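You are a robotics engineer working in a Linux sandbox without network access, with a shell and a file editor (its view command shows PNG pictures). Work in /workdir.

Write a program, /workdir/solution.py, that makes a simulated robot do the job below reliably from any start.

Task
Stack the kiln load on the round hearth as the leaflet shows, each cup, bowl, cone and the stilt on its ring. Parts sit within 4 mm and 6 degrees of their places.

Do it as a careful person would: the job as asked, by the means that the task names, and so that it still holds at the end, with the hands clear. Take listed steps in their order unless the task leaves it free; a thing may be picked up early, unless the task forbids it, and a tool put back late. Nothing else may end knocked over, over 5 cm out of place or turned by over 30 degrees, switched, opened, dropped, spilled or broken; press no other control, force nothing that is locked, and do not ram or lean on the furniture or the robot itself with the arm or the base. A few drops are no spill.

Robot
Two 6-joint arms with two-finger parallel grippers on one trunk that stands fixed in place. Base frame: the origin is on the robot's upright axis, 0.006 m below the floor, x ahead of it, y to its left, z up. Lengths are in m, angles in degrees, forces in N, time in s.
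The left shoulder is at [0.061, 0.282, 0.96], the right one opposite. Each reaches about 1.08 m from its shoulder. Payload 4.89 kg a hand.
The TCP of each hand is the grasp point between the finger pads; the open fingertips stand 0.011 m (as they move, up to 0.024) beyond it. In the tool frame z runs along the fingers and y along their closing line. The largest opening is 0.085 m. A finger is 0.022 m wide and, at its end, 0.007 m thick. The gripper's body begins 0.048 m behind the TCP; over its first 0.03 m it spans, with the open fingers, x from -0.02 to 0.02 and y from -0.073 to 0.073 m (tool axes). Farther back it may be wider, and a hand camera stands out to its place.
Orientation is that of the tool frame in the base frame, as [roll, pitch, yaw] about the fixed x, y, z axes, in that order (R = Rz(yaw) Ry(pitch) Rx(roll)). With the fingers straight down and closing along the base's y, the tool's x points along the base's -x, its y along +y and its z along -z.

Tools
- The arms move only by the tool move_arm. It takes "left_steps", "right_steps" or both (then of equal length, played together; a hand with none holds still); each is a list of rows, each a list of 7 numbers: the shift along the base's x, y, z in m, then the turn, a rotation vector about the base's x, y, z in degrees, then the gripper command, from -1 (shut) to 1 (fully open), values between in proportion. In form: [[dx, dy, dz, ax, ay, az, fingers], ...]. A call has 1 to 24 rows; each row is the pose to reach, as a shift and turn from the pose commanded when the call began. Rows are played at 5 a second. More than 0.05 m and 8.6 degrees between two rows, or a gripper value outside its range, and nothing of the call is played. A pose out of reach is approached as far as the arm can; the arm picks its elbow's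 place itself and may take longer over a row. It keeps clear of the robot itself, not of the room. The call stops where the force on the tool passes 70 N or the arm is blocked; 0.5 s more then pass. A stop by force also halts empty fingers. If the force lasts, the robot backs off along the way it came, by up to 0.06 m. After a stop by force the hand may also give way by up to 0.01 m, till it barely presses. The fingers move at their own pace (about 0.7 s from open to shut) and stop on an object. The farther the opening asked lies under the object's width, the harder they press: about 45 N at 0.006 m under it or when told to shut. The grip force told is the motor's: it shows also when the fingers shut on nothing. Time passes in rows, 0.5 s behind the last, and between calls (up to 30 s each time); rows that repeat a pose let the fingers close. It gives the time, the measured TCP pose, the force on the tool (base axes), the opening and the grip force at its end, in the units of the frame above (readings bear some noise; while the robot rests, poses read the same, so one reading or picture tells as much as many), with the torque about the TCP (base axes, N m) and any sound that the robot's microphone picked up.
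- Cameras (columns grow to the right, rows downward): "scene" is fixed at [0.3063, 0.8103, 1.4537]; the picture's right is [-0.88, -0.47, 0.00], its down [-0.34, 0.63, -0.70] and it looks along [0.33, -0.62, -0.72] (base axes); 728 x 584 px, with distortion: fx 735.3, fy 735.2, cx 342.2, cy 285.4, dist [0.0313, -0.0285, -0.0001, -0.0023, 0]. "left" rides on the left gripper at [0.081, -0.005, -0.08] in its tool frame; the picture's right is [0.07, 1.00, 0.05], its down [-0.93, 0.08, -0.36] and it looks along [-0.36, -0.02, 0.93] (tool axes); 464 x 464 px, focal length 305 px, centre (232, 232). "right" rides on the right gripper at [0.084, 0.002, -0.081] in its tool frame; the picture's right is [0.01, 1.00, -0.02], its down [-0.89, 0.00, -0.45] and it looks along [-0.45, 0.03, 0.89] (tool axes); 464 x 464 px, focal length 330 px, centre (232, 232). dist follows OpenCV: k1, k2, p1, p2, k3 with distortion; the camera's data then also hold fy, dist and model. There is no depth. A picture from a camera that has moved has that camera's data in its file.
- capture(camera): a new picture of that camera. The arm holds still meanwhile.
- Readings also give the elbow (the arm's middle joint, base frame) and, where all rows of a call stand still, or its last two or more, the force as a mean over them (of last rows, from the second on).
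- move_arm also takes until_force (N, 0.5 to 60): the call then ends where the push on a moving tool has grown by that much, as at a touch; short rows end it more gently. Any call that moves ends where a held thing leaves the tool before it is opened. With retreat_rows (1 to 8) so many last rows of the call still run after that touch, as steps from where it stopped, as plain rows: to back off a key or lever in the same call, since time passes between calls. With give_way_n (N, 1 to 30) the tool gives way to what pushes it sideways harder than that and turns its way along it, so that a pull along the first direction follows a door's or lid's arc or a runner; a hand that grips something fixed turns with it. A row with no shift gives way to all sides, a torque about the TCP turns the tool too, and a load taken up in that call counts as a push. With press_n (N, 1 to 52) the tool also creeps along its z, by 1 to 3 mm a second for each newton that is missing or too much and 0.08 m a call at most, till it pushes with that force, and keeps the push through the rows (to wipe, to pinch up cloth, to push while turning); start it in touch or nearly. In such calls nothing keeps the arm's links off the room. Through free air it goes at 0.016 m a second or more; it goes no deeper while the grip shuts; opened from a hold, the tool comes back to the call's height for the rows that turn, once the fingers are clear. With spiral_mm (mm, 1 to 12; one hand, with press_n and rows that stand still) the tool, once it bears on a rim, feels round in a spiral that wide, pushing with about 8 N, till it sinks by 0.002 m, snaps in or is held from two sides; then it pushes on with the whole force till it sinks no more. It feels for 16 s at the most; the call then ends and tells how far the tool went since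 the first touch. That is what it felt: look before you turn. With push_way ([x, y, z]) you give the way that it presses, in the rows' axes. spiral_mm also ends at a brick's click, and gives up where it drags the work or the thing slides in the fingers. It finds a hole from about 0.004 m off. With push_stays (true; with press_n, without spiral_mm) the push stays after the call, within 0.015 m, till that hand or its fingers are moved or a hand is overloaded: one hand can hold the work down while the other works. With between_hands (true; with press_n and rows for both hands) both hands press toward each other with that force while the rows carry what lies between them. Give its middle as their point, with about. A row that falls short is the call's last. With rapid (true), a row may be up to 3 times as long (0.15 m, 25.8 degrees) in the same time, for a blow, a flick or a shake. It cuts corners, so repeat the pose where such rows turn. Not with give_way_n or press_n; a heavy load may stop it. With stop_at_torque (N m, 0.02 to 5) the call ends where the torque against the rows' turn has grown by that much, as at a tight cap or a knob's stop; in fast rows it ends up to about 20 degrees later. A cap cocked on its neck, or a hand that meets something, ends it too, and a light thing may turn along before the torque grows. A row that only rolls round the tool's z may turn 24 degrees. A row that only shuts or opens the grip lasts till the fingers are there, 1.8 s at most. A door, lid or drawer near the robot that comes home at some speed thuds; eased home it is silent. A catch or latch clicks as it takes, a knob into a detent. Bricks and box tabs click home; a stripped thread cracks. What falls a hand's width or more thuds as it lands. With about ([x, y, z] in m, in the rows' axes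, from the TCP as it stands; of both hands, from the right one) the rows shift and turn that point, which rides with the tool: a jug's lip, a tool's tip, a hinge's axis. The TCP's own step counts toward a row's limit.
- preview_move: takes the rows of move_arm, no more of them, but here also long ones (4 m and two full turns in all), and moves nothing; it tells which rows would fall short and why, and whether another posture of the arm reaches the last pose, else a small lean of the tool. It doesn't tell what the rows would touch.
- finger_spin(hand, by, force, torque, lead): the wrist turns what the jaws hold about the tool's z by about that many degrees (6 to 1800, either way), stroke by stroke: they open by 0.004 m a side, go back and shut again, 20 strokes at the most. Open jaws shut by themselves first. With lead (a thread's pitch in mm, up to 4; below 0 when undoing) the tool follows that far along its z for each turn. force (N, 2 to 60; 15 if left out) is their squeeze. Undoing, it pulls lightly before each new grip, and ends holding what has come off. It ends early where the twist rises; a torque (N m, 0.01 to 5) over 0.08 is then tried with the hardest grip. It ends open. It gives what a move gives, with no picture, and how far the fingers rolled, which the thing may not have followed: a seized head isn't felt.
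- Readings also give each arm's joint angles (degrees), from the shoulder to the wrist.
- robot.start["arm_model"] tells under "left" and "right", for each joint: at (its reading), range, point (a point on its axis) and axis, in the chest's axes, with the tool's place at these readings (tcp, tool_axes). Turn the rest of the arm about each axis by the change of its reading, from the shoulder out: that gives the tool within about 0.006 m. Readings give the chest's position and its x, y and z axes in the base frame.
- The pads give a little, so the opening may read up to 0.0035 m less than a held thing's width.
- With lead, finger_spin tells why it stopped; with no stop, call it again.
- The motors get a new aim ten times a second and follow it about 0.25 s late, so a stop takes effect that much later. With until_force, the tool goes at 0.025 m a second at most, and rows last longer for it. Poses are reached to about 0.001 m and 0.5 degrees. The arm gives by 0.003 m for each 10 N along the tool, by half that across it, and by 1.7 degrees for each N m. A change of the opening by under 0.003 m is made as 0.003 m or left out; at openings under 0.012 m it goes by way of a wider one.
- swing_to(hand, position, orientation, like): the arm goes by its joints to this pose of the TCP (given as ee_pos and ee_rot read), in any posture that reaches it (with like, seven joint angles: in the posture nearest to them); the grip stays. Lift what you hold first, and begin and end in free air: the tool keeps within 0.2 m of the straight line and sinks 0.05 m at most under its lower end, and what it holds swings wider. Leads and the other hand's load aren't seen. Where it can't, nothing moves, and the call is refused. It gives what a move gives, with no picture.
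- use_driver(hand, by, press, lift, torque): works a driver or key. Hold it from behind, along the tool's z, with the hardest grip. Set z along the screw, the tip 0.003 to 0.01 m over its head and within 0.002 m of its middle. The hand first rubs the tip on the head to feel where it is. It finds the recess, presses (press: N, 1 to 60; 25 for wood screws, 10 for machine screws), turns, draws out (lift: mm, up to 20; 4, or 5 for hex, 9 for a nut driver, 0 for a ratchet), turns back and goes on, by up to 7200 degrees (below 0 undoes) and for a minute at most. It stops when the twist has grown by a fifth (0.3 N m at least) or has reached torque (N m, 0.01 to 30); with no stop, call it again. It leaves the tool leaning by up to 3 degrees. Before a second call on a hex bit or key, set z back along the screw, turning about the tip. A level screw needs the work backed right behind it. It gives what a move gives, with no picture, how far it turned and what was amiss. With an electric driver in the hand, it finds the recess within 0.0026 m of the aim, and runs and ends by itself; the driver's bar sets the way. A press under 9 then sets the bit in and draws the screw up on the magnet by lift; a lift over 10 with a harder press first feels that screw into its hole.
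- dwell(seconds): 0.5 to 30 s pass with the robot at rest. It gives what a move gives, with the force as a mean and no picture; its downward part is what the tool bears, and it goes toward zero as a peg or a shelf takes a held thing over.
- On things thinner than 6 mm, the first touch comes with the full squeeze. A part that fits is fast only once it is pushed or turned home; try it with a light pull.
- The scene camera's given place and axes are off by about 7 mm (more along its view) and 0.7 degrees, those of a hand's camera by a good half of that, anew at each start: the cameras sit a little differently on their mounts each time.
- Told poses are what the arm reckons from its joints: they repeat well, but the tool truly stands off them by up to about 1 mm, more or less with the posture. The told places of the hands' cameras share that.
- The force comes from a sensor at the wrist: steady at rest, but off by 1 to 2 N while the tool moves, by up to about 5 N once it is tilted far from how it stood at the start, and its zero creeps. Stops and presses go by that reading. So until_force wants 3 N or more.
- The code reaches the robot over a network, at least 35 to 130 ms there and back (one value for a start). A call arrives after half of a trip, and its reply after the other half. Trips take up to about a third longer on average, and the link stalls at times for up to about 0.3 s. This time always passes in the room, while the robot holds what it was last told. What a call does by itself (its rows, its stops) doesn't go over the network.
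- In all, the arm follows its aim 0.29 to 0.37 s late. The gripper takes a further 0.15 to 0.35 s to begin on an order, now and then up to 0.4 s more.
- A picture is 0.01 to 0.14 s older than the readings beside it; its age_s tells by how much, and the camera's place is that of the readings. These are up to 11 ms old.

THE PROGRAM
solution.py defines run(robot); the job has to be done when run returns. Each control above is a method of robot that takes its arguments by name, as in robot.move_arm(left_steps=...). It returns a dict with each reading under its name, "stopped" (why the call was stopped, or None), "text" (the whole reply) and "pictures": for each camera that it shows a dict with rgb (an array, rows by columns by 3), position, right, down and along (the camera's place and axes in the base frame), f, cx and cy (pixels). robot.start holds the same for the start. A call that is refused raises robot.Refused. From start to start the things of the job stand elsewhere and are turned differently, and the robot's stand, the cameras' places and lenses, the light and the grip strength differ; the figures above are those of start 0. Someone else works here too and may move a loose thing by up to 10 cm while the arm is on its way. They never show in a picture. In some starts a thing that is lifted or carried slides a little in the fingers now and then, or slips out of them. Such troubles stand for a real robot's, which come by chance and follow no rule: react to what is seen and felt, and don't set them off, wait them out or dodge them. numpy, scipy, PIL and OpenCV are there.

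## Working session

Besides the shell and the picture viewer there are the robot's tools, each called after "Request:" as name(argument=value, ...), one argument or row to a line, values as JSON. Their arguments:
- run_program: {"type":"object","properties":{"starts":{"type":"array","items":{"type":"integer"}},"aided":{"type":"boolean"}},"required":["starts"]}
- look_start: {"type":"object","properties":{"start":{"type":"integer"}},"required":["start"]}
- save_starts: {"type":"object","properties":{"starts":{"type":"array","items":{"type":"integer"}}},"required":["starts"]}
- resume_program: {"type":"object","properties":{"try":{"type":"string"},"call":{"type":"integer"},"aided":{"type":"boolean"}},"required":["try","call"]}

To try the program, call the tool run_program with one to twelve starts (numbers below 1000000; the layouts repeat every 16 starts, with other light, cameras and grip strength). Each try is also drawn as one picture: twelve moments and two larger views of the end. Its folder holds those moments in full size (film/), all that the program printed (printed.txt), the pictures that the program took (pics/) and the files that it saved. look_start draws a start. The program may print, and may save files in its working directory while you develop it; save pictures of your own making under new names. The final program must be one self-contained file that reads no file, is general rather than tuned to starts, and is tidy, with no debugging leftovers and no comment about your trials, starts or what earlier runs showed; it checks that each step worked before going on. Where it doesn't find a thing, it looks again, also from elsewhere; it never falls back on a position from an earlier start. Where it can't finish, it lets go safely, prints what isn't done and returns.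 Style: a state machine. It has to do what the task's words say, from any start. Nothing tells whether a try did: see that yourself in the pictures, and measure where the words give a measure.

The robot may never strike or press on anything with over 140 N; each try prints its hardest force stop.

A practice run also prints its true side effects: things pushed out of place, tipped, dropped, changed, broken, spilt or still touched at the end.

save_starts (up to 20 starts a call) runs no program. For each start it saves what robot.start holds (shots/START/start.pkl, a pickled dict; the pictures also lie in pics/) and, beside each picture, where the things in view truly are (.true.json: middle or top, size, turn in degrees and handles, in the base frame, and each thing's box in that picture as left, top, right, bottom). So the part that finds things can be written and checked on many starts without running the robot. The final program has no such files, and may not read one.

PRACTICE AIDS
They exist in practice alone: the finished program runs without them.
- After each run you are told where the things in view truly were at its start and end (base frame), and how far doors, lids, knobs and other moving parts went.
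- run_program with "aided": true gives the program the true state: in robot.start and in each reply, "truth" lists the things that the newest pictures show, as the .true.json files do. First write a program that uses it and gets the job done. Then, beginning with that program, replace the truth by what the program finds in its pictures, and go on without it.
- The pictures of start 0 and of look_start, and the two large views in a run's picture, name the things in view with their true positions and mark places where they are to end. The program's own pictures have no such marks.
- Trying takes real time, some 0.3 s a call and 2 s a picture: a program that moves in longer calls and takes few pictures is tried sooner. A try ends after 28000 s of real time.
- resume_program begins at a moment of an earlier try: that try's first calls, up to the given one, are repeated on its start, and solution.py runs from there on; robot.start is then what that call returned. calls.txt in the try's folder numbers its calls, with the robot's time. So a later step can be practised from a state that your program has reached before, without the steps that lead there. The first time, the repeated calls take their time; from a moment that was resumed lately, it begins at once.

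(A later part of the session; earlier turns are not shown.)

```bash
cd /workdir && cat dev/p5_plan.py
```

```text
# --------------------------------------------------------------------------
# Planning. Bodies are sets of balls, one row (x, y, z, radius) each.
# --------------------------------------------------------------------------

STANDING_LEANS = (-45, -25, 0, 15, 25, 35, 45, 55)
FALLEN_LEANS = range(-175, 180, 10)
SHELF_LEANS = (90, 68, 62, 56)
FINGER_PLAY = 0.006
SHELF_ENTRY_OPENING, SHELF_PLAY, SHELF_RETREAT = 0.038, 0.0035, 0.036
HEADROOM = 0.02

Stance = namedtuple("Stance", "tool joints cost blockers body")
Move = namedtuple("Move", "part goal slot hand take put cost")


def first_of(options):
    return next(filter(None, options), None)


def cheapest(moves):
    return min(filter(None, moves), key=lambda move: move.cost, default=None)


def rest_pose(hand):
    return Pose(np.array([0.47, 0.64 * SIDE[hand], 1.08]), tool_axes(12 * SIDE[hand], 25))


def balls(points, radius):
    return np.column_stack([points, np.broadcast_to(radius, len(points))])


@lru_cache(maxsize=64)
def finger_points(opening):
    thirds = np.array([[1, 0], [0.5, 0.5], [0, 1]])
    return np.vstack([np.einsum("az,bx,zyxk->aybk", thirds, thirds, block.reshape(2, 2, 2, 3)).reshape(-1, 3)
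                      for block in finger_blocks(opening)])


def arm_body(arm, tool, joints, opening):
    """Fingers, gripper, camera, wrist and forearm; only the hand if the joints are not known."""
    hand = np.vstack([balls(finger_points(opening), 0),
                      [[0, 0, -0.1, 0.04], [0, 0, -0.135, 0.042], [0, 0, -0.17, 0.045],
                       [0, 0, -0.205, 0.045], [0, 0, -0.25, 0.055], [-0.05, 0, -0.12, 0.025],
                       [0.055, 0, -0.115, 0.025], [*placed(-0.014 * UP, arm.mount), 0.03]]])
    hand[:, :3] = placed(hand[:, :3], tool)
    if joints is None:
        return hand
    elbow, forearm_end, first_wrist, _, _ = arm_chain(arm.hand, joints)
    return np.vstack([hand, balls(np.linspace(forearm_end, first_wrist, 3), 0.058),
                      balls(np.linspace(elbow, forearm_end, 7), 0.05)])


def gap_between(body, other):
    distances = np.linalg.norm(body[:, None, :3] - other[:, :3], axis=2)
    return (distances - body[:, 3:] - other[:, 3]).min()


def column_gaps(body, columns):
    """The least distance of a body from each upright cylinder (x, y, radius, top)."""
    sideways = apart(body[:, None, :2], columns[:, :2]) - columns[:, 2]
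    above = body[:, 2:3] - columns[:, 3]
    return (np.hypot(sideways.clip(0), above.clip(0)) - body[:, 3:]).min(axis=0)


def open_width(kind):
    return kind.width + 2 * FINGER_PLAY


def backed(tool, distance=SHELF_RETREAT):
    return shifted(tool, -distance * tool.R[:, 2])


def shelf_lift(tool):
    """Poses that lift a shelf off its stand and level the hand as it gains room."""
    slope = turn_between(np.eye(3), turn_onto(tool.R[:, 2], heading(azimuth(tool.R[:, 2]))))
    pad = 0.012 * tool.R[:, 2]
    return [Pose(tool.p + pad - turn(share * slope) @ pad + UP * rise, turn(share * slope) @ tool.R)
            for share, rise in ((0.4, 0.02), (0.55, 0.06), (1.0, 0.14))]


def part_grips(kind, pose, fallen):
    """Ways to hold a small part, as (key, tool pose, cost). Grips of one key hold it alike."""
    floor, tip = Part(kind, pose).bottom, fingertip_reach(kind.width)
    leans, heights = STANDING_LEANS, [kind.grip_height]
    if fallen:
        leans, heights = FALLEN_LEANS, [max(kind.grip_height, 0.012)]
        heights += [z for z in (heights[0] + 0.011, heights[0] - 0.022) if 0.016 < z < kind.bulk[0, 1]]
    for spin, lean, height in product(range(0, 360, 60 if kind.grip_offset else 15), leans, heights):
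        R = pose.R @ tool_axes(spin, lean)
        if R[2, 2] < -0.3 and abs(R[2, 1]) < 0.135:
            pad = kind.grip_offset * heading(spin + 3 * (spin % 120)) + UP * height
            tool = Pose(placed(pad, pose) - (tip - 0.011) * R[:, 2], R)
            lowest = tool.p[2] + tip * R[2, 2] - np.abs(R[2, :2]) @ [0.011, open_width(kind) / 2 + 0.0075]
            yield ((lean, height, spin % kind.period if kind.period else 0),
                   shifted(tool, UP * max(0, floor + 0.0025 - lowest)),
                   ((math.degrees(math.asin(R[2, 0])) - 25) / 60) ** 2)


def shelf_grips(kind, pose, leans):
    """Ways to pinch a shelf's rim. Near the bench there is only room for a slanting hand."""
    half_bite = 0.135 * kind.radius
    for spin, roll, lean in product(range(0, 360, 3), (90, -90), leans):
        R = tool_axes(spin, lean, roll)
        pad = (half_bite - kind.radius) * heading(spin) - UP * kind.height / 2
        grip = Pose(pad - (fingertip_reach(kind.width) - half_bite) * R[:, 2], R)
        yield (roll, spin % 120), compose(pose, grip), ((90 - lean) / 30) ** 4


class Planner:
    """Chooses hands, grips, routes and viewpoints that keep clear of everything known.

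    mishaps: tool poses at which something went wrong, and which are shunned from then on.
    """

    def __init__(self, arms):
        self.arms = arms
        self.world = None
        self.mishaps = []
        self.resting = {hand: arm_body(arms[hand], rest_pose(hand), joints_for(hand, rest_pose(hand)), 0.05)
                        for hand in HANDS}

    def lift_needed(self, body):
        """How far a body has to rise to pass over all that may be below it."""
        world = self.world
        if world is None:
            return 0.0
        points, radii = body[:, :3], body[:, 3]
        ceiling = np.full(len(body), max([world.stands[0][3]] + [
            part.top for part in world.loose if not world.on_stack(part)]))
        over_stack = apart(points, world.hearth.pose.p) < world.hearth.kind.radius + radii + 0.015
        stack_top = max(part.top for part in world.stacked + world.loose if world.on_stack(part))
        ceiling[over_stack] = ceiling[over_stack].clip(stack_top)
        distance = world.ground.to_foreign(points) - radii
        ceiling = np.maximum(ceiling, (distance < 0.01) * world.ground.foreign_top(distance))
        return max(0.0, (ceiling + HEADROOM + radii - points[:, 2]).max())

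    def raised(self, arm, tool, load=None, flipped=False):
        """The pose lifted until the hand and its load, given in the tool frame, are clear."""
        body = arm_body(arm, tool, joints_for(arm.hand, tool, flipped), FULL_OPENING / 2)
        if load:
            body = np.vstack([body, balls(placed(load.corners, tool), 0)])
        return shifted(tool, UP * self.lift_needed(body))

    def route(self, arm, goal, load=None):
        """Poses that lead straight up, over all things, and to the clear height above a goal."""
        goal = self.raised(arm, goal, load, arm.flipped)
        path = arm.joint_path(goal)
        heights = [self.raised(arm, pose, load, arm.flipped).p[2] for pose in path]
        heights = [max(heights[max(0, i - 1):i + 2]) for i in range(len(path))]
        heights = np.minimum(np.maximum.accumulate(heights), np.maximum.accumulate(heights[::-1])[::-1])
        return [at_height(pose, z) for pose, z in zip(path, heights)] + [goal]

    def viewpoint(self, point, distance, hands=HANDS, bearings=(15,), leans=(25, 35, 45, 55, 65), beside=None):
        """A hand and a pose that look at a point. Bearings are turned inwards from the arm's line."""
        hands = sorted(hands, key=lambda hand: apart(point, shoulder(hand)))
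        for lean, bearing, hand in product(leans, bearings, hands):
            arm = self.arms[hand]
            yaw = azimuth(point - shoulder(hand)) - SIDE[hand] * bearing
            tool = arm.camera_over(point, tool_axes(yaw, lean), distance)
            joints = joints_for(hand, tool)
            if joints is not None:
                body = arm_body(arm, tool, joints, FULL_OPENING)
                other = self.resting[OTHER[hand]] if beside is None else beside
                if self.lift_needed(body) == 0 and gap_between(body, other) > 0.045:
                    return hand, tool
        return None

    def any_viewpoint(self, point, hands=HANDS):
        return first_of(self.viewpoint(point, distance, hands) for distance in (0.31, 0.36, 0.41, 0.48))

    def stances(self, part, pose, grips, pinned, putting, foreseen=()):
        """For each hand and grip key, the ways in which the hand can be at the part."""
        world, is_shelf = self.world, isinstance(part.kind, Disc)
        there = Part(part.kind, pose)
        others = [other for other in world.loose if other is not part]
        movable = {other for other in others if isinstance(other.kind, Kind)} - pinned
        crowd = {other for other in others if (putting or is_shelf or isinstance(other.kind, Disc))
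                 and apart(other.spine[:, None], there.spine).min() < other.kind.radius + part.kind.radius
                 and other.top > there.bottom + 0.004}
        owners, columns = zip(*[(other, column) for other in world.stacked + others for column in other.columns()],
                              *[(None, column) for column in [*world.stands, *foreseen]])
        columns = np.array(columns)
        columns[[owner in world.discs for owner in owners], 3] -= 0.004
        found = {}
        for (key, tool, cost), arm in product(grips, self.arms.values()):
            if not is_shelf:
                path = [(tool, open_width(part.kind))]
            elif putting:
                path = [(pose, part.kind.width + 2 * SHELF_PLAY) for pose in (tool, backed(tool))]
            else:
                path = [(pose, SHELF_ENTRY_OPENING) for pose in (tool, backed(tool), *shelf_lift(tool))]
            joints = [joints_for(arm.hand, pose, is_shelf) for pose, _ in path[:1]]
            if joints[0] is None:
                continue
            joints += [joints_for(arm.hand, pose, is_shelf) for pose, _ in path[1:]]
            body = np.vstack([arm_body(arm, pose, q, opening) for (pose, opening), q in zip(path, joints)])
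            gaps, foreign = column_gaps(body, columns), world.ground.foreign_gap(body)
            blockers = crowd | {owner for owner, gap in zip(owners, gaps) if gap < (0.005 if owner in movable else 0.003)}
            load = Part(part.kind, compose(inverse(tool), there.pose))
            above = self.raised(arm, path[-1][0] if is_shelf and not putting else tool,
                                None if is_shelf and not putting else load, is_shelf)
            if (blockers <= movable and foreign > 0.003 and (body[:, 2] - body[:, 3]).min() > world.bench + 0.002
                    and all(q is not None for q in [*joints, joints_for(arm.hand, above, is_shelf)])
                    and gap_between(body[body[:, 3] > 0], self.resting[OTHER[arm.hand]]) > 0.04):
                cost += (ramp(np.append(gaps, foreign), 0.025, 0) ** 3).sum() * 3 + 10 * len(blockers)
                cost += ramp(joints[0][2], 45, 14) ** 2 + 0.3 * ramp(abs(joints[0][5]), 160, 171)
                cost += sum(3 for bad in self.mishaps
                            if apart(bad.p, tool.p) < 0.015 and norm(turn_between(bad.R, tool.R)) < 25)
                found.setdefault((arm.hand, key), []).append(Stance(tool, joints[0], cost, blockers, body))
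        return found

    @staticmethod
    def grips(part, pose, partners=None, shelf_leans=SHELF_LEANS):
        """Grips on a part at a pose; with partners, only those that hold it as one of these stances."""
        grips = (shelf_grips(part.kind, pose, shelf_leans) if isinstance(part.kind, Disc)
                 else part_grips(part.kind, pose, is_fallen(part.pose)))
        return [grip for grip in grips if partners is None or any((hand, grip[0]) in partners for hand in HANDS)]

    def takes(self, part, pose, pinned, partners=None):
        return self.stances(part, pose, self.grips(part, pose, partners), pinned, False)

    def puts(self, part, pose, pinned, partners=None):
        return self.stances(part, pose, self.grips(part, pose, partners, [90]), pinned, True)

    @staticmethod
    def pair(part, goal, slot, takes, puts):
        """The cheapest move that takes and puts a part with one grip, or None."""
        return cheapest(Move(part, goal, slot, key[0], take, put,
                             take.cost + put.cost + ((take.joints[5] - put.joints[5]) / 200) ** 2)
                        for key in takes for take, put in product(takes[key], puts.get(key, [])))

    def free_spots(self, part, near, keep_clear=None):
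        """Bare places on the bench with room for the fingers, nearest first."""
        world = self.world
        spots = world.ground.parking_room
        columns = np.array([column for other in world.stacked + world.loose if other is not part
                            for column in other.columns()] + world.stands)
        room = (apart(spots[:, None, :2], columns[:, :2]) - columns[:, 2]).min(axis=1)
        if keep_clear is not None:
            low = keep_clear[keep_clear[:, 2] - keep_clear[:, 3] < world.bench + part.kind.height + 0.03]
            room = np.minimum(room, (apart(spots[:, None], low[:, :3]) - low[:, 3]).min(axis=1, initial=1))
        spots = spots[room > max(part.kind.radius, is_fallen(part.pose) * part.kind.height / 2) + 0.025]
        chosen, shunned = [], [bad.p for bad in self.mishaps]
        for spot in spots[np.argsort(apart(spots, near))]:
            if len(chosen) < 14 and all(apart(spot, other) > 0.05 for other in chosen + shunned):
                chosen.append(spot)
        return chosen

    def set_aside(self, part, spots):
        """A move that takes a part, just as it stands or lies, to the first of the spots that suits."""
        pinned = set(self.world.loose)
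        takes = self.takes(part, part.pose, pinned)
        goals = [resting(part.kind, part.pose.R, spot) for spot in spots if takes]
        return first_of(self.pair(part, goal, None, takes, self.puts(part, goal, pinned, takes)) for goal in goals)

    def fetch_out(self):
        """A move that brings forward a part which the grown stack would hem in, or None."""
        world = self.world
        hearth = world.hearth.pose.p
        shadow = balls(np.array([hearth, hearth + 0.25 * world.back]), [0.11, 0.25])

        def ease(part, foreseen):
            takes = self.stances(part, part.pose, self.grips(part, part.pose), set(), False, foreseen)
            return min((take.cost for options in takes.values() for take in options), default=100)

        for part in world.loose:
            level = max(slot.level for slot in world.slots if slot.kind is part.kind)
            if level and isinstance(part.kind, Kind) and apart(part.middle, hearth) < 0.22:
                height = sum(world.kit[name].height for name in ("tall prop", "short prop"))
                if part.kind.name == "cone":
                    height = world.kit["tall prop"].height
                stack = (*hearth[:2], world.kit["shelf"].radius, hearth[2] + height)
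                if ease(part, [stack]) > ease(part, []) + 2.5:
                    aside = self.set_aside(part, self.free_spots(part, hearth - 0.22 * world.back, shadow))
                    if aside:
                        return aside
        return None

    def handy_spots(self, part, hands):
        """Free spots between a part and where these hands move most freely."""
        handy = np.array([0.55, 0.4 * np.mean([SIDE[hand] for hand in hands or HANDS]), 0])
        return self.free_spots(part, (part.middle + 2 * handy) / 3)

    def relay(self, part, takes, puts):
        """A move to a spot from which another grip or the other hand can finish."""
        pinned = set(self.world.loose)
        for spot in self.handy_spots(part, {hand for hand, _ in takes} & {hand for hand, _ in puts}):
            for yaw in np.linspace(0, part.kind.period, 6, endpoint=False) if part.kind.period else [0]:
                goal = upright(spot, yaw)
                first = self.pair(part, goal, None, takes, self.puts(part, goal, pinned, takes))
                if first and self.pair(part, None, None, self.takes(part, goal, pinned, puts), puts):
                    return first
        return None

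    def lay_ready(self, part, takes, spot):
        """A move that lays a fallen part on its side at a spot so that it can be stood up from there."""
        kind, pinned = part.kind, set(self.world.loose)
        tilt = tilt_of(part.pose) if 60 < tilt_of(part.pose) < 120 else 90
        roll = 180 if kind.grip_offset or not kind.period else 180 - azimuth(part.pose.R[2])
        endings = {(hand, (lean, height, spin)) for _, (lean, height, _) in self.puts(part, upright(spot), set())
                   for hand in HANDS for spin in range(0, 360, 15)}
        options = []
        for goal in [resting(kind, toppled(yaw, tilt, roll), spot) for yaw in range(0, 360, 30)]:
            first = self.pair(part, goal, None, takes, self.puts(part, goal, pinned, takes))
            if first:
                options += [first._replace(cost=first.cost + take.cost)
                            for stances in self.takes(part, goal, pinned, endings).values() for take in stances]
        return cheapest(options)

    def stand_up(self, part, pinned):
        """A move that stands a fallen part on the bench, or else one that makes that easier."""
        takes, fixed = self.takes(part, part.pose, pinned), set(self.world.loose)
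        spots = self.handy_spots(part, {hand for hand, _ in takes}) if takes else []
        goals = [upright(spot, yaw) for spot in spots for yaw in range(0, part.kind.period or 1, 60)]
        return (cheapest(self.pair(part, goal, None, takes, self.puts(part, goal, fixed, takes)) for goal in goals)
                or first_of(self.lay_ready(part, takes, spot) for spot in spots)
                or self.set_aside(part, [spot for spot in spots if apart(spot, part.middle) > 0.08]))

    def fill(self, slot, pinned):
        """The cheapest move that fills a slot or brings a part to where it can."""
        goal = self.world.place_of(slot)
        options = [(part, self.puts(part, goal, pinned)) for part in self.world.loose
                   if part.kind is slot.kind and not is_fallen(part.pose)]
        move = cheapest(self.pair(part, goal, slot, self.takes(part, part.pose, pinned, puts), puts)
                        for part, puts in options)
        return move or cheapest(self.relay(part, self.takes(part, part.pose, pinned), puts)
                                for part, puts in options if puts and isinstance(part.kind, Kind))

    def unblocked(self, propose):
        """The proposed move, or one that first takes a part out of its way; None if there is none."""
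        pinned = set()
        for _ in range(4):
            move = propose(pinned)
            blockers = move and [part for part in self.world.loose if part in move.take.blockers | move.put.blockers]
            if not blockers:
                return move
            way = np.vstack([move.take.body, move.put.body])
            aside = first_of(self.set_aside(part, self.free_spots(part, part.middle, way)) for part in blockers)
            if aside:
                return aside
            pinned.update(blockers)
        return None

    def next_move(self, slot):
        """The next move towards filling a slot. What has fallen over is stood up first."""
        for part in self.world.loose:
            if isinstance(part.kind, Kind) and is_fallen(part.pose):
                move = self.unblocked(lambda pinned: self.stand_up(part, pinned))
                if move:
                    return move
        return self.unblocked(lambda pinned: self.fill(slot, pinned))
```

```bash
cd /workdir && cat dev/p4_world.py; cat dev/debug.py; cat dev/summ.py
```

```text
# --------------------------------------------------------------------------
# What is known of the bench
# --------------------------------------------------------------------------

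class Part:
    """A thing of the kit, where it was last seen."""

    def __init__(self, kind, pose):
        self.kind, self.pose = kind, pose

    @property
    def corners(self):
        return placed(self.kind.corners, self.pose)

    @property
    def middle(self):
        return placed(self.kind.middle, self.pose)

    @property
    def bottom(self):
        return self.pose.p[2] + (self.kind.skin @ self.pose.R[2]).min()

    @property
    def top(self):
        return self.pose.p[2] + (self.kind.skin @ self.pose.R[2]).max()

    @property
    def spine(self):
        return placed(np.outer(np.linspace(0.2, 1.8, 5), self.kind.middle), self.pose)

    def columns(self):
        """Upright cylinders (x, y, radius, top) that enclose it."""
        if is_fallen(self.pose):
            return [(*point[:2], self.kind.radius, self.top) for point in self.spine]
        return [(*self.pose.p[:2], radius, self.pose.p[2] + top) for radius, top in self.kind.bulk]

    def overlaps(self, other):
        radii = self.kind.radius, other.kind.radius
        return ((apart(self.middle, other.middle) < 0.7 * sum(radii)
                 or apart(self.spine[:, None], other.spine).min() < min(radii))
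                and min(self.top, other.top) - max(self.bottom, other.bottom) > 0.012)

    def may_hide(self, other, eye):
        return self.top > other.bottom + 0.004 and (
            self.bottom > other.top - 0.004 or apart(eye, self.middle) < apart(eye, other.middle))


class Slot:
    """A place in the stack. The offset is in the frame of the disc that it stands on."""

    def __init__(self, kind, level, offset):
        self.kind, self.level, self.offset = kind, level, offset
        self.part = None
        self.attempts = self.searches = 0

    def __str__(self):
        return f"{self.kind.name} over the {('hearth', 'lower shelf', 'upper shelf')[self.level]}"


class Ground:
    """The bench from above: where its felt is bare, and where foreign things stand on it."""

    CELL, HALF = 0.004, 175

    def __init__(self, middle, back, views, bodies):
        ticks = np.arange(-self.HALF, self.HALF + 1) * self.CELL
        self.middle = middle
        places = middle + np.stack([*np.meshgrid(ticks, ticks), np.zeros((len(ticks),) * 2)], axis=-1)
        seen, felt = np.zeros((2, *places.shape[:2]), np.uint8)
        for view in views:
            pixels = view.project(places)
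            shown = view.without(bodies).shows(pixels)
            seen |= shown
            felt |= shown & (sample(view.colour("felt"), pixels) > 127)
        _, labels, sizes, _ = cv2.connectedComponentsWithStats(cv2.morphologyEx(felt, cv2.MORPH_OPEN, square(3)))
        felt = ((sizes[labels, cv2.CC_STAT_AREA] > 0.2 * felt.sum()) & (labels > 0)).astype(np.uint8)
        bench = np.zeros_like(felt)
        stamp(bench, np.vstack([np.argwhere(felt)[:, ::-1], [self.HALF] * 2]), 1)
        inland = self.depth(bench)
        behind = (places - middle) @ back > 0.15
        for corners in bodies:
            stamp(seen, self.cells(corners) + 0.5, 0)
        self.foreign = cv2.morphologyEx(seen & (1 - felt) & ((inland > 0.012) | behind), cv2.MORPH_OPEN, square(3))
        self.distance = self.depth(1 - self.foreign) - self.depth(self.foreign)
        self.standing_room = places[(bench > 0) & (self.depth(1 - felt) < 0.045) & (apart(places, middle) < 0.68)]
        self.parking_room = places[::4, ::4][((inland > 0.06) & (self.distance > 0.06) & ~behind)[::4, ::4]]

    def depth(self, mask):
        return self.CELL * cv2.distanceTransform(mask, cv2.DIST_L2, 5).clip(0, 2 * self.HALF)

    def cells(self, points):
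        return (points - self.middle)[:, :2] / self.CELL + self.HALF

    def recognise(self, part):
        """Strike out a foreign thing that has turned out to be this part."""
        if self.to_foreign(part.spine).min() < 0:
            stamp(self.foreign, self.cells(part.middle + polygon(part.kind.radius + 0.015, 0)) + 0.5, 0)
            self.distance = self.depth(1 - self.foreign) - self.depth(self.foreign)

    def to_foreign(self, points):
        """Distance from above to the nearest foreign thing, negative over one."""
        return sample(self.distance, self.cells(points))

    def foreign_top(self, distance):
        """How high a foreign thing may be: the wider, the higher, as with the sloping leaflet."""
        return self.middle[2] + np.clip(0.05 - 2 * distance, 0.05, 0.3)

    def foreign_gap(self, body):
        distance = self.to_foreign(body[:, :3]) - body[:, 3]
        return np.maximum(distance, body[:, 2] - body[:, 3] - self.foreign_top(distance)).min()


def distinct(sightings, taken=()):
    """The good sightings as parts, best first, without those that stand in a better one."""
    parts = []
    for seen in sorted(sightings, key=lambda seen: -seen.quality):
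        part = Part(seen.kind, seen.pose)
        if seen.quality > seen.kind.sure and not any(part.overlaps(other) for other in [*taken, *parts]):
            parts.append(part)
    return parts


def measure_upwards(hearth, back, across, views):
    """The upward length of a kit unit with which the tall parts fit the pictures best."""
    def bench_height(upwards):
        return hearth.p[2] - HEARTH_HEIGHT * upwards

    def fitness(upwards):
        kit = build_kit(across, upwards)
        return sum(max(locate(kit[name], at_height(pose, bench_height(upwards)), chosen, 0.006).quality
                       for name in names) for names, pose, chosen in samples)

    feet = Ground(at_height(hearth, bench_height(0.001)).p, back, views, []).standing_room
    samples = []
    for names, count in ((["cup"], 3), (["tall prop", "short prop"], 6)):
        kind = build_kit(across, 0.001)[names[-1]]
        found = sorted(detect_standing(kind, feet, views), key=lambda seen: -seen.quality)[:count]
        samples += [(names, seen.pose, nearest_views(kind, seen.pose, views, 4)) for seen in found]
    samples = [entry for entry in samples if entry[2]]
    trials = np.arange(0.8e-3, 1.21e-3, 0.025e-3)
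    scores = np.array([fitness(upwards) for upwards in trials])
    return float(np.average(trials, weights=(scores - 0.93 * scores.max()).clip(1e-9)))


class World:
    """The kit, the stack as the leaflet shows it, and the loose parts on the bench.

    leads: places where something has gone astray and that are yet to be searched.
    """

    def __init__(self, discs, across, views):
        self.rightward = heading(azimuth(discs[0].p - discs[2].p))
        self.back = np.cross(UP, self.rightward)
        self.across, self.upwards = across, measure_upwards(discs[1], self.back, across, views)
        self.kit = build_kit(across, self.upwards)
        self.hearth = Part(self.kit["hearth"], discs[1])
        self.bench = self.hearth.bottom
        self.loose = [Part(self.kit["shelf"], pose) for pose in discs[::2]]
        self.stands = [(*shelf.pose.p[:2], 0.055, shelf.bottom) for shelf in self.loose]
        self.slots = self.lay_out()
        self.leads = []
        self.map_ground(views)
        self.take_stock(views)
        self.map_ground(views)

    def lay_out(self):
        """The places in the order of the leaflet; of three alike, the farthest comes first."""
        hearth = self.hearth.pose

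        def middle(name, level, height=0.0, yaw=0.0):
            return [Slot(self.kit[name], level, upright(UP * height, yaw))]

        def three(name, level, circle, first):
            offsets = [circle * self.across * heading(first + step) for step in (0, 120, 240)]
            offsets.sort(key=lambda offset: -norm(placed(offset, hearth)))
            return [Slot(self.kit[name], level, upright(offset)) for offset in offsets]

        cone_yaw = max((30, 150, 270), key=lambda yaw: hearth.R @ heading(yaw) @ self.rightward)
        slots = []
        for level, (ware, prop) in enumerate((("cup", "tall prop"), ("bowl", "short prop"))):
            slots += middle("cone", level, yaw=cone_yaw) + three(ware, level, RING_CIRCLE, 60)
            slots += three(prop, level, PIN_CIRCLE, 0)
            slots += middle("shelf", level, self.kit[prop].bulk[0, 1] + self.kit["shelf"].height)
        return slots + middle("stilt", 2) + middle("pot", 2, self.kit["stilt"].height)

    @property
    def stacked(self):
        return [self.hearth] + [slot.part for slot in self.slots if slot.part]

    @property
    def discs(self):
        return [part for part in self.stacked if isinstance(part.kind, Disc)]

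    @property
    def open_slots(self):
        return [slot for slot in self.slots if not slot.part]

    @property
    def ready_slots(self):
        """The open places on the topmost disc."""
        return [slot for slot in self.open_slots if slot.level == len(self.discs) - 1]

    @property
    def uncovered(self):
        """The stacked parts on the topmost disc."""
        return [slot.part for slot in self.slots if slot.part and slot.level == len(self.discs) - 1]

    def on_stack(self, part):
        return apart(part.middle, self.hearth.pose.p) < self.hearth.kind.radius

    def place_of(self, slot):
        return compose(self.discs[slot.level].pose, slot.offset)

    def missing(self):
        return Counter(slot.kind for slot in self.open_slots) - Counter(part.kind for part in self.loose)

    def map_ground(self, views):
        self.ground = Ground(at_height(self.hearth.pose, self.bench).p, self.back, views,
                             [part.corners for part in self.stacked + self.loose])

    def unstack(self, part):
        for slot in self.slots:
            if slot.part is part:
                slot.part = None
                self.loose.append(part)

    def lose(self, part):
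        self.unstack(part)
        self.loose.remove(part)
        self.leads.append(part.middle)

    def clear_view(self, part, view):
        """The picture without what stands before the part."""
        return view.without([other.corners for other in self.stacked + self.loose
                             if other is not part and other.may_hide(part, view.eye)])

    def look_for(self, part, views, radius=0.006, any_yaw=False, share=0.7):
        """Fit a part near its last place. None if no picture shows enough of that place."""
        views = [self.clear_view(part, view) for view in views if in_sight(part.kind, part.pose, view, share)]
        views = [view for view in views if in_sight(part.kind, part.pose, view, share)]
        views.sort(key=lambda view: norm(view.eye - part.pose.p))
        return locate(part.kind, part.pose, views[:3], radius, any_yaw) if views else None

    def drift(self, view):
        """How far the stack seems shifted in a picture, through the arm's error in that posture."""
        disc = self.discs[-1]
        seen = fit(disc.kind, disc.pose, [self.clear_view(disc, view)], freedoms(np.eye(3)[:2]), (4, 3, 2))
        shift = seen.pose.p - disc.pose.p
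        return shift if seen.quality > 0.4 and norm(shift) < 0.004 else np.zeros(3)

    def unexplained(self, views, feet):
        """The pictures, and the places on a surface, without the known parts that rise above it."""
        parts = [part for part in self.stacked + self.loose if part.top > feet[0, 2] + 0.0125]
        for part in parts:
            feet = feet[(apart(feet, part.middle) > part.kind.radius) | (feet[:, 2] < part.bottom - 0.02)]
        return [view.without([part.corners for part in parts]) for view in views], feet

    def newcomers(self, views, surface):
        """Fits of the kinds still needed, standing wherever their colour shows."""
        rest, feet = self.unexplained(views, surface)
        return [self.look_for(Part(kind, upright(foot)), views, 0.014, any_yaw=True)
                for kind in dict.fromkeys(slot.kind for slot in self.open_slots if isinstance(slot.kind, Kind))
                for foot in peaks(feet, colour_scores(kind, feet, rest), 0.38, 0.02, 45)]

    def casualties(self, views, surface):
        """Fits of the missing kinds and their look-alikes, lying wherever their colour shows."""
        rest, feet = self.unexplained(views, surface)
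        colours = {kind.fallen_colour for kind in self.missing() if isinstance(kind, Kind)}
        sightings = []
        for kind in [kind for kind in self.kit.values() if isinstance(kind, Kind) and kind.fallen_colour in colours]:
            for point in peaks(feet, colour_scores(kind, feet, rest, fallen=True), 0.35, 0.025, 12):
                seen = locate_fallen(kind, point, rest)
                if seen.quality > FAIR_FIT:
                    again = locate_fallen(kind, np.append(placed(kind.middle, seen.pose)[:2], point[2]), rest)
                    sightings += [seen, again]
        return [seen for seen in sightings if sum(in_sight(seen.kind, seen.pose, view, 0.5) for view in rest) > 1]

    def stray_shelves(self, views):
        """Fits of a missing shelf: at the height of the stands, on the bench, or in its place."""
        kind = self.kit["shelf"]
        if not (views and self.missing()[kind]):
            return []
        places = [(views[0].on_level(views[0].centre, z + kind.height), 0.13)
                  for z in (self.stands[0][3], self.bench)]
        places += [(self.place_of(slot).p + UP * rise, 0.02) for slot in self.ready_slots if slot.kind is kind
                   for rise in (0, 0.01, 0.02)]
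        rough = [locate(kind, upright(place), views[:1], radius, any_yaw=True) for place, radius in places]
        return [fit(kind, seen.pose, views, freedoms(np.eye(3), np.eye(3)), (6, 5, 4, 3, 2, 2)) for seen in rough]

    def confirm(self, parts, views):
        """See that parts are still there. Returns those that the pictures do not show."""
        unseen = []
        for part in parts:
            seen = self.look_for(part, views, 0.012)
            if seen is None:
                unseen.append(part)
            elif seen.quality < seen.kind.sure - 0.17:
                self.lose(part)
            elif part in self.loose or apart(seen.pose.p, part.pose.p) > 0.003:
                self.unstack(part)
                part.pose = seen.pose
        return unseen

    def admit(self, sightings, unseen):
        """List newly seen parts. One too many of a kind is one that has been moved here."""
        for part in distinct(sightings, self.stacked + self.loose):
            moved = [old for old in unseen if old.kind is part.kind and old in self.loose
                     and apart(old.middle, part.middle) < 0.12]
            if moved and not self.missing()[part.kind]:
                self.loose.remove(min(moved, key=lambda old: apart(old.middle, part.middle)))
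            if self.missing()[part.kind]:
                self.loose.append(part)
                self.ground.recognise(part)

    def take_stock(self, views, thorough=False):
        """Bring the list of parts up to date; if thorough, also what is on a disc or has fallen."""
        small = [part for part in self.loose if isinstance(part.kind, Kind)]
        unseen = self.confirm(self.loose + self.uncovered if thorough else small, views)
        sightings = self.newcomers(views, self.ground.standing_room)
        if thorough:
            sightings += self.casualties(views, self.ground.standing_room) + self.stray_shelves(views)
            for disc in [part for part in self.discs[-1:] + self.loose if isinstance(part.kind, Disc)]:
                top = disc.pose.p + lattice(disc.kind.radius, Ground.CELL)
                sightings += self.newcomers(views, top) + self.casualties(views, top)
            sightings += [self.look_for(Part(slot.kind, self.place_of(slot)), views, 0.012, any_yaw=True)
                          for slot in self.ready_slots if isinstance(slot.kind, Kind)]
        self.admit(filter(None, sightings), unseen)


# ---- development logging
import pickle, time, traceback, sys
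_log = None; _shots = []; _t = [0.0]
def _w(*a):
    _log.write('%6.1f ' % _t[0] + ' '.join(str(x) for x in a) + '\n'); _log.flush()
def _mm(v): return str(np.round(np.asarray(v) * 1e3, 1).tolist()).replace(' ', '')
class _Robot:
    def __init__(s, r): s.r = r; s.start = r.start; s.Refused = r.Refused; s.n = 0; s.truth = None
    def __getattr__(s, n):
        def f(**k):
            s.n += 1
            o = getattr(s.r, n)(**k); _t[0] = o.get('t', _t[0]); s.truth = o.get('truth', s.truth)
            if n == 'capture': s.pic = o['pictures'][k['camera']]
            else:
                h = k.get('hand') or ('left' if 'left_steps' in k else 'right')
                _w('      #%d' % s.n, n, h[0], len(k.get(h + '_steps', [])), k.get('until_force', ''), _mm(o[h + '_ee_pos']), 'F', o[h + '_force'], 'w', o[h + '_width'], o[h + '_grasp_force'])
            for l in o['text'].split('\n'):
                if l and not l.startswith(('left_', 'right_', 'chest', 't:', 'taken')) and 'joints allow' not in l and 'truth' not in l: _w('   >>', l[:260])
            return o
        return f
def _patch():
    def state(name):
        old = getattr(Job, name)
        def f(self):
            m = self.move
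            _w(name.upper(), '' if m is None or name in ('choose',) else '%s %s %s' % (m.part.kind.name, m.hand, 'slot' if m.slot else 'PARK'))
            r = old(self)
            if name == 'survey' and self.world:
                w = self.world; _w('  world', _mm(w.hearth.pose.p), 'yaw %.1f' % yaw_of(w.hearth.pose), _mm([w.across * 100, w.upwards * 100, w.bench]), 'missing', {k.name: n for k, n in w.missing().items()})
            if name == 'choose' and self.move and r.name not in ('SEARCH', 'FINISH'):
                m = self.move; _w('  plan', m.part.kind.name, _mm(m.part.pose.p), 'tilt %.0f' % tilt_of(m.part.pose), '->', _mm(m.goal.p), 'lean %.0f %.0f cost %.1f' % (angle_between(m.take.tool.R[:, 2], -UP), angle_between(m.put.tool.R[:, 2], -UP), m.cost))
            return r
        setattr(Job, name, f)
    for s in State:
        if s.name != 'DONE': state(s.name.lower())
    look = Job.look
    def look2(self, arm):
        v = look(self, arm); p = dict(self.robot.pic); v.index = len(_shots)
        w = self.world
        p.update(hand=arm.hand, tag=[f.name for f in traceback.extract_stack() if f.name.upper() in State.__members__][-1], tool=tuple(arm.pose), width=arm.width, truth=self.robot.truth, call=self.robot.n,
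                 load=self.load and (self.load.kind.name, tuple(self.load.pose)), part=self.move and (self.move.part.kind.name, tuple(self.move.part.pose)),
                 stacked=w and [(q.kind.name, tuple(q.pose)) for q in w.stacked], loose=w and [(q.kind.name, tuple(q.pose)) for q in w.loose])
        _shots.append(p); _w('    pic', v.index, '#%d' % self.robot.n); return v
    Job.look = look2
    lf = World.look_for
    def lf2(self, part, views, *a, **k):
        r = lf(self, part, views, *a, **k); who = sys._getframe(1).f_code.co_name
        if who not in ('take_stock', 'newcomers', 'confirm', '<listcomp>') or (r and (r.quality < 0.66 or norm(r.pose.p - part.pose.p) > 0.003 if who == 'confirm' else r.quality > part.kind.sure - 0.03)):
            _w('    look_for', who, part.kind.name, _mm(part.pose.p), r and 'q%.2f d%s yaw%.1f' % (r.quality, _mm(r.pose.p - part.pose.p), wrap(yaw_of(r.pose) - yaw_of(part.pose))))
        return r
    World.look_for = lf2
    ft = fit
    def fit2(kind, pose, views, *a, **k):
        r = ft(kind, pose, views, *a, **k); who = sys._getframe(1).f_code.co_name
        if who in ('drift', 'set_down', 'see_shelf', 'see_load'): _w('    fit', who, kind.name, 'q%.2f' % r.quality, _mm(r.pose.p - pose.p), np.round(turn_between(pose.R, r.pose.R), 1), *([_mm(r.pose.p), 'tilt %.1f yaw %.1f' % (tilt_of(r.pose), yaw_of(r.pose))] if who == 'see_shelf' else []))
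        return r
    globals()['fit'] = fit2
    sl = Job.see_load
    def sl2(self, view):
        b = self.load.pose; sl(self, view); a = self.load.pose
        if a is not b: _w('   >> SLID', _mm(a.p - b.p), np.round(turn_between(b.R, a.R), 1))
    Job.see_load = sl2
    ad = World.admit
    def ad2(self, *a):
        b = list(self.loose); ad(self, *a)
        if len(b) > 2 or len(self.stacked) > 1:
            for p in self.loose:
                if p not in b: _w('   >> FOUND', p.kind.name, _mm(p.middle), 't%.0f' % tilt_of(p.pose))
    World.admit = ad2
    ls = World.lose
    def ls2(self, p): _w('   >> LOST', p.kind.name, _mm(p.middle)); ls(self, p)
    World.lose = ls2
    lo = Job.lower
    def lo2(self, *a, **k):
        r = lo(self, *a, **k); _w('    lowered', _mm(r)); return r
    Job.lower = lo2
    ac = Job.accept
    def ac2(self, slot, part):
        e = misplacement(part, self.world.place_of(slot)); ac(self, slot, part)
        if e[0] < 0.03: _w('  accept', slot, slot.part is part, '%.1fmm %.1fdeg' % (e[0] * 1e3, e[1]), _mm(part.pose.p))
    Job.accept = ac2
def run(robot):
    global _log
    _log = open('log.txt', 'w'); _patch(); t0 = time.time()
    job = Job(_Robot(robot))
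    try: job.run()
    except Exception: _w(traceback.format_exc()); print(traceback.format_exc()[-600:])
    w = job.world
    pickle.dump(dict(shots=_shots, seat={h: tuple(c.seat) for h, c in job.cameras.items()}, felt={h: c.felt for h, c in job.cameras.items()},
                     world=w and dict(across=w.across, upwards=w.upwards, hearth=tuple(w.hearth.pose), bench=w.bench, stands=w.stands, slots=[(s.kind.name, s.level, tuple(s.offset), s.part and tuple(s.part.pose)) for s in w.slots])), open('data.pkl', 'wb'))
    print('calls', job.robot.n, 'pics', len(_shots), 'real %.0f s' % (time.time() - t0))
import sys,re,glob
def summ(d,full):
    L=open(d+'/log.txt').read().split('\n');rows=[];cur=None
    for l in L:
        t,s=l[:6],l[7:].strip()
        if s.startswith('plan'):
            m=re.match(r'plan (.*?) \[.*tilt (\d+).*lean (\d+) (\d+) cost (.*)',s);cur=[t,m[1],'L'+m[3],'c'+m[5]]+(['!tilt'+m[2]] if int(m[2])>5 else []);rows.append(cur)
        elif s.startswith('world'): rows.append([t,s]+(['!'] if '{}' not in s else []))
        elif s.startswith(('SEARCH','RECOVER','Traceback')): cur=[t,'!'+s[:9]];rows.append(cur)
        elif s.startswith('>>') and 'as much as was asked' not in s:
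            if cur is None: cur=[t];rows.append(cur)
            cur.append('!'+s[3:110])
        elif cur is None: continue
        elif s.startswith(('APPROACH ','APPROACH_SHELF')): cur.append(s.split()[-2][0]+('' if s.endswith('slot') else ' PARK'))
        elif s.startswith('look_for') and not s.startswith(('look_for newc','look_for take','look_for <')):
            m=re.search(r'q([\d.]+) d(\S+)',s);who=s.split()[1]
            if who=='inspect_level': cur.append('i'+(m[1][1:] if m else '-'))
            else: cur.append(who[:3]+(':'+s.split()[2] if who in('take_stock','newcomers','confirm') else '')+(m[1][1:] if m and m[1]<'1' else '1' if m else '-'))
        elif s.startswith(('fit set_down','fit see_load')): cur.append('hand'+re.sub(r' +',' ',s[s.index(' q')+2:]))
        elif s.startswith('lowered'): cur.append(('!' if float(s.split()[1])>3 or float(s.split()[1])<-3 else '')+'low'+s.split()[1])
        elif s.startswith('accept'): m=re.search(r'(True|False) (\S+) (\S+)',s);cur.append(('OK ' if m[1]=='True' else '!NO ')+m[2]+' '+m[3])
    print('==',d,len(rows),'rows')
    for r in rows:
        s=' '.join(r)
        if full or '!' in s or 'OK' not in s and 'PARK' not in s and 'world' not in s: print(s[:420])
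full='-a' in sys.argv
for a in sys.argv[1:]:
    if a!='-a':
        for d in sorted(glob.glob('/workdir/runs/'+a+('' if 'start' in a else '_*'))): summ(d,full)
```

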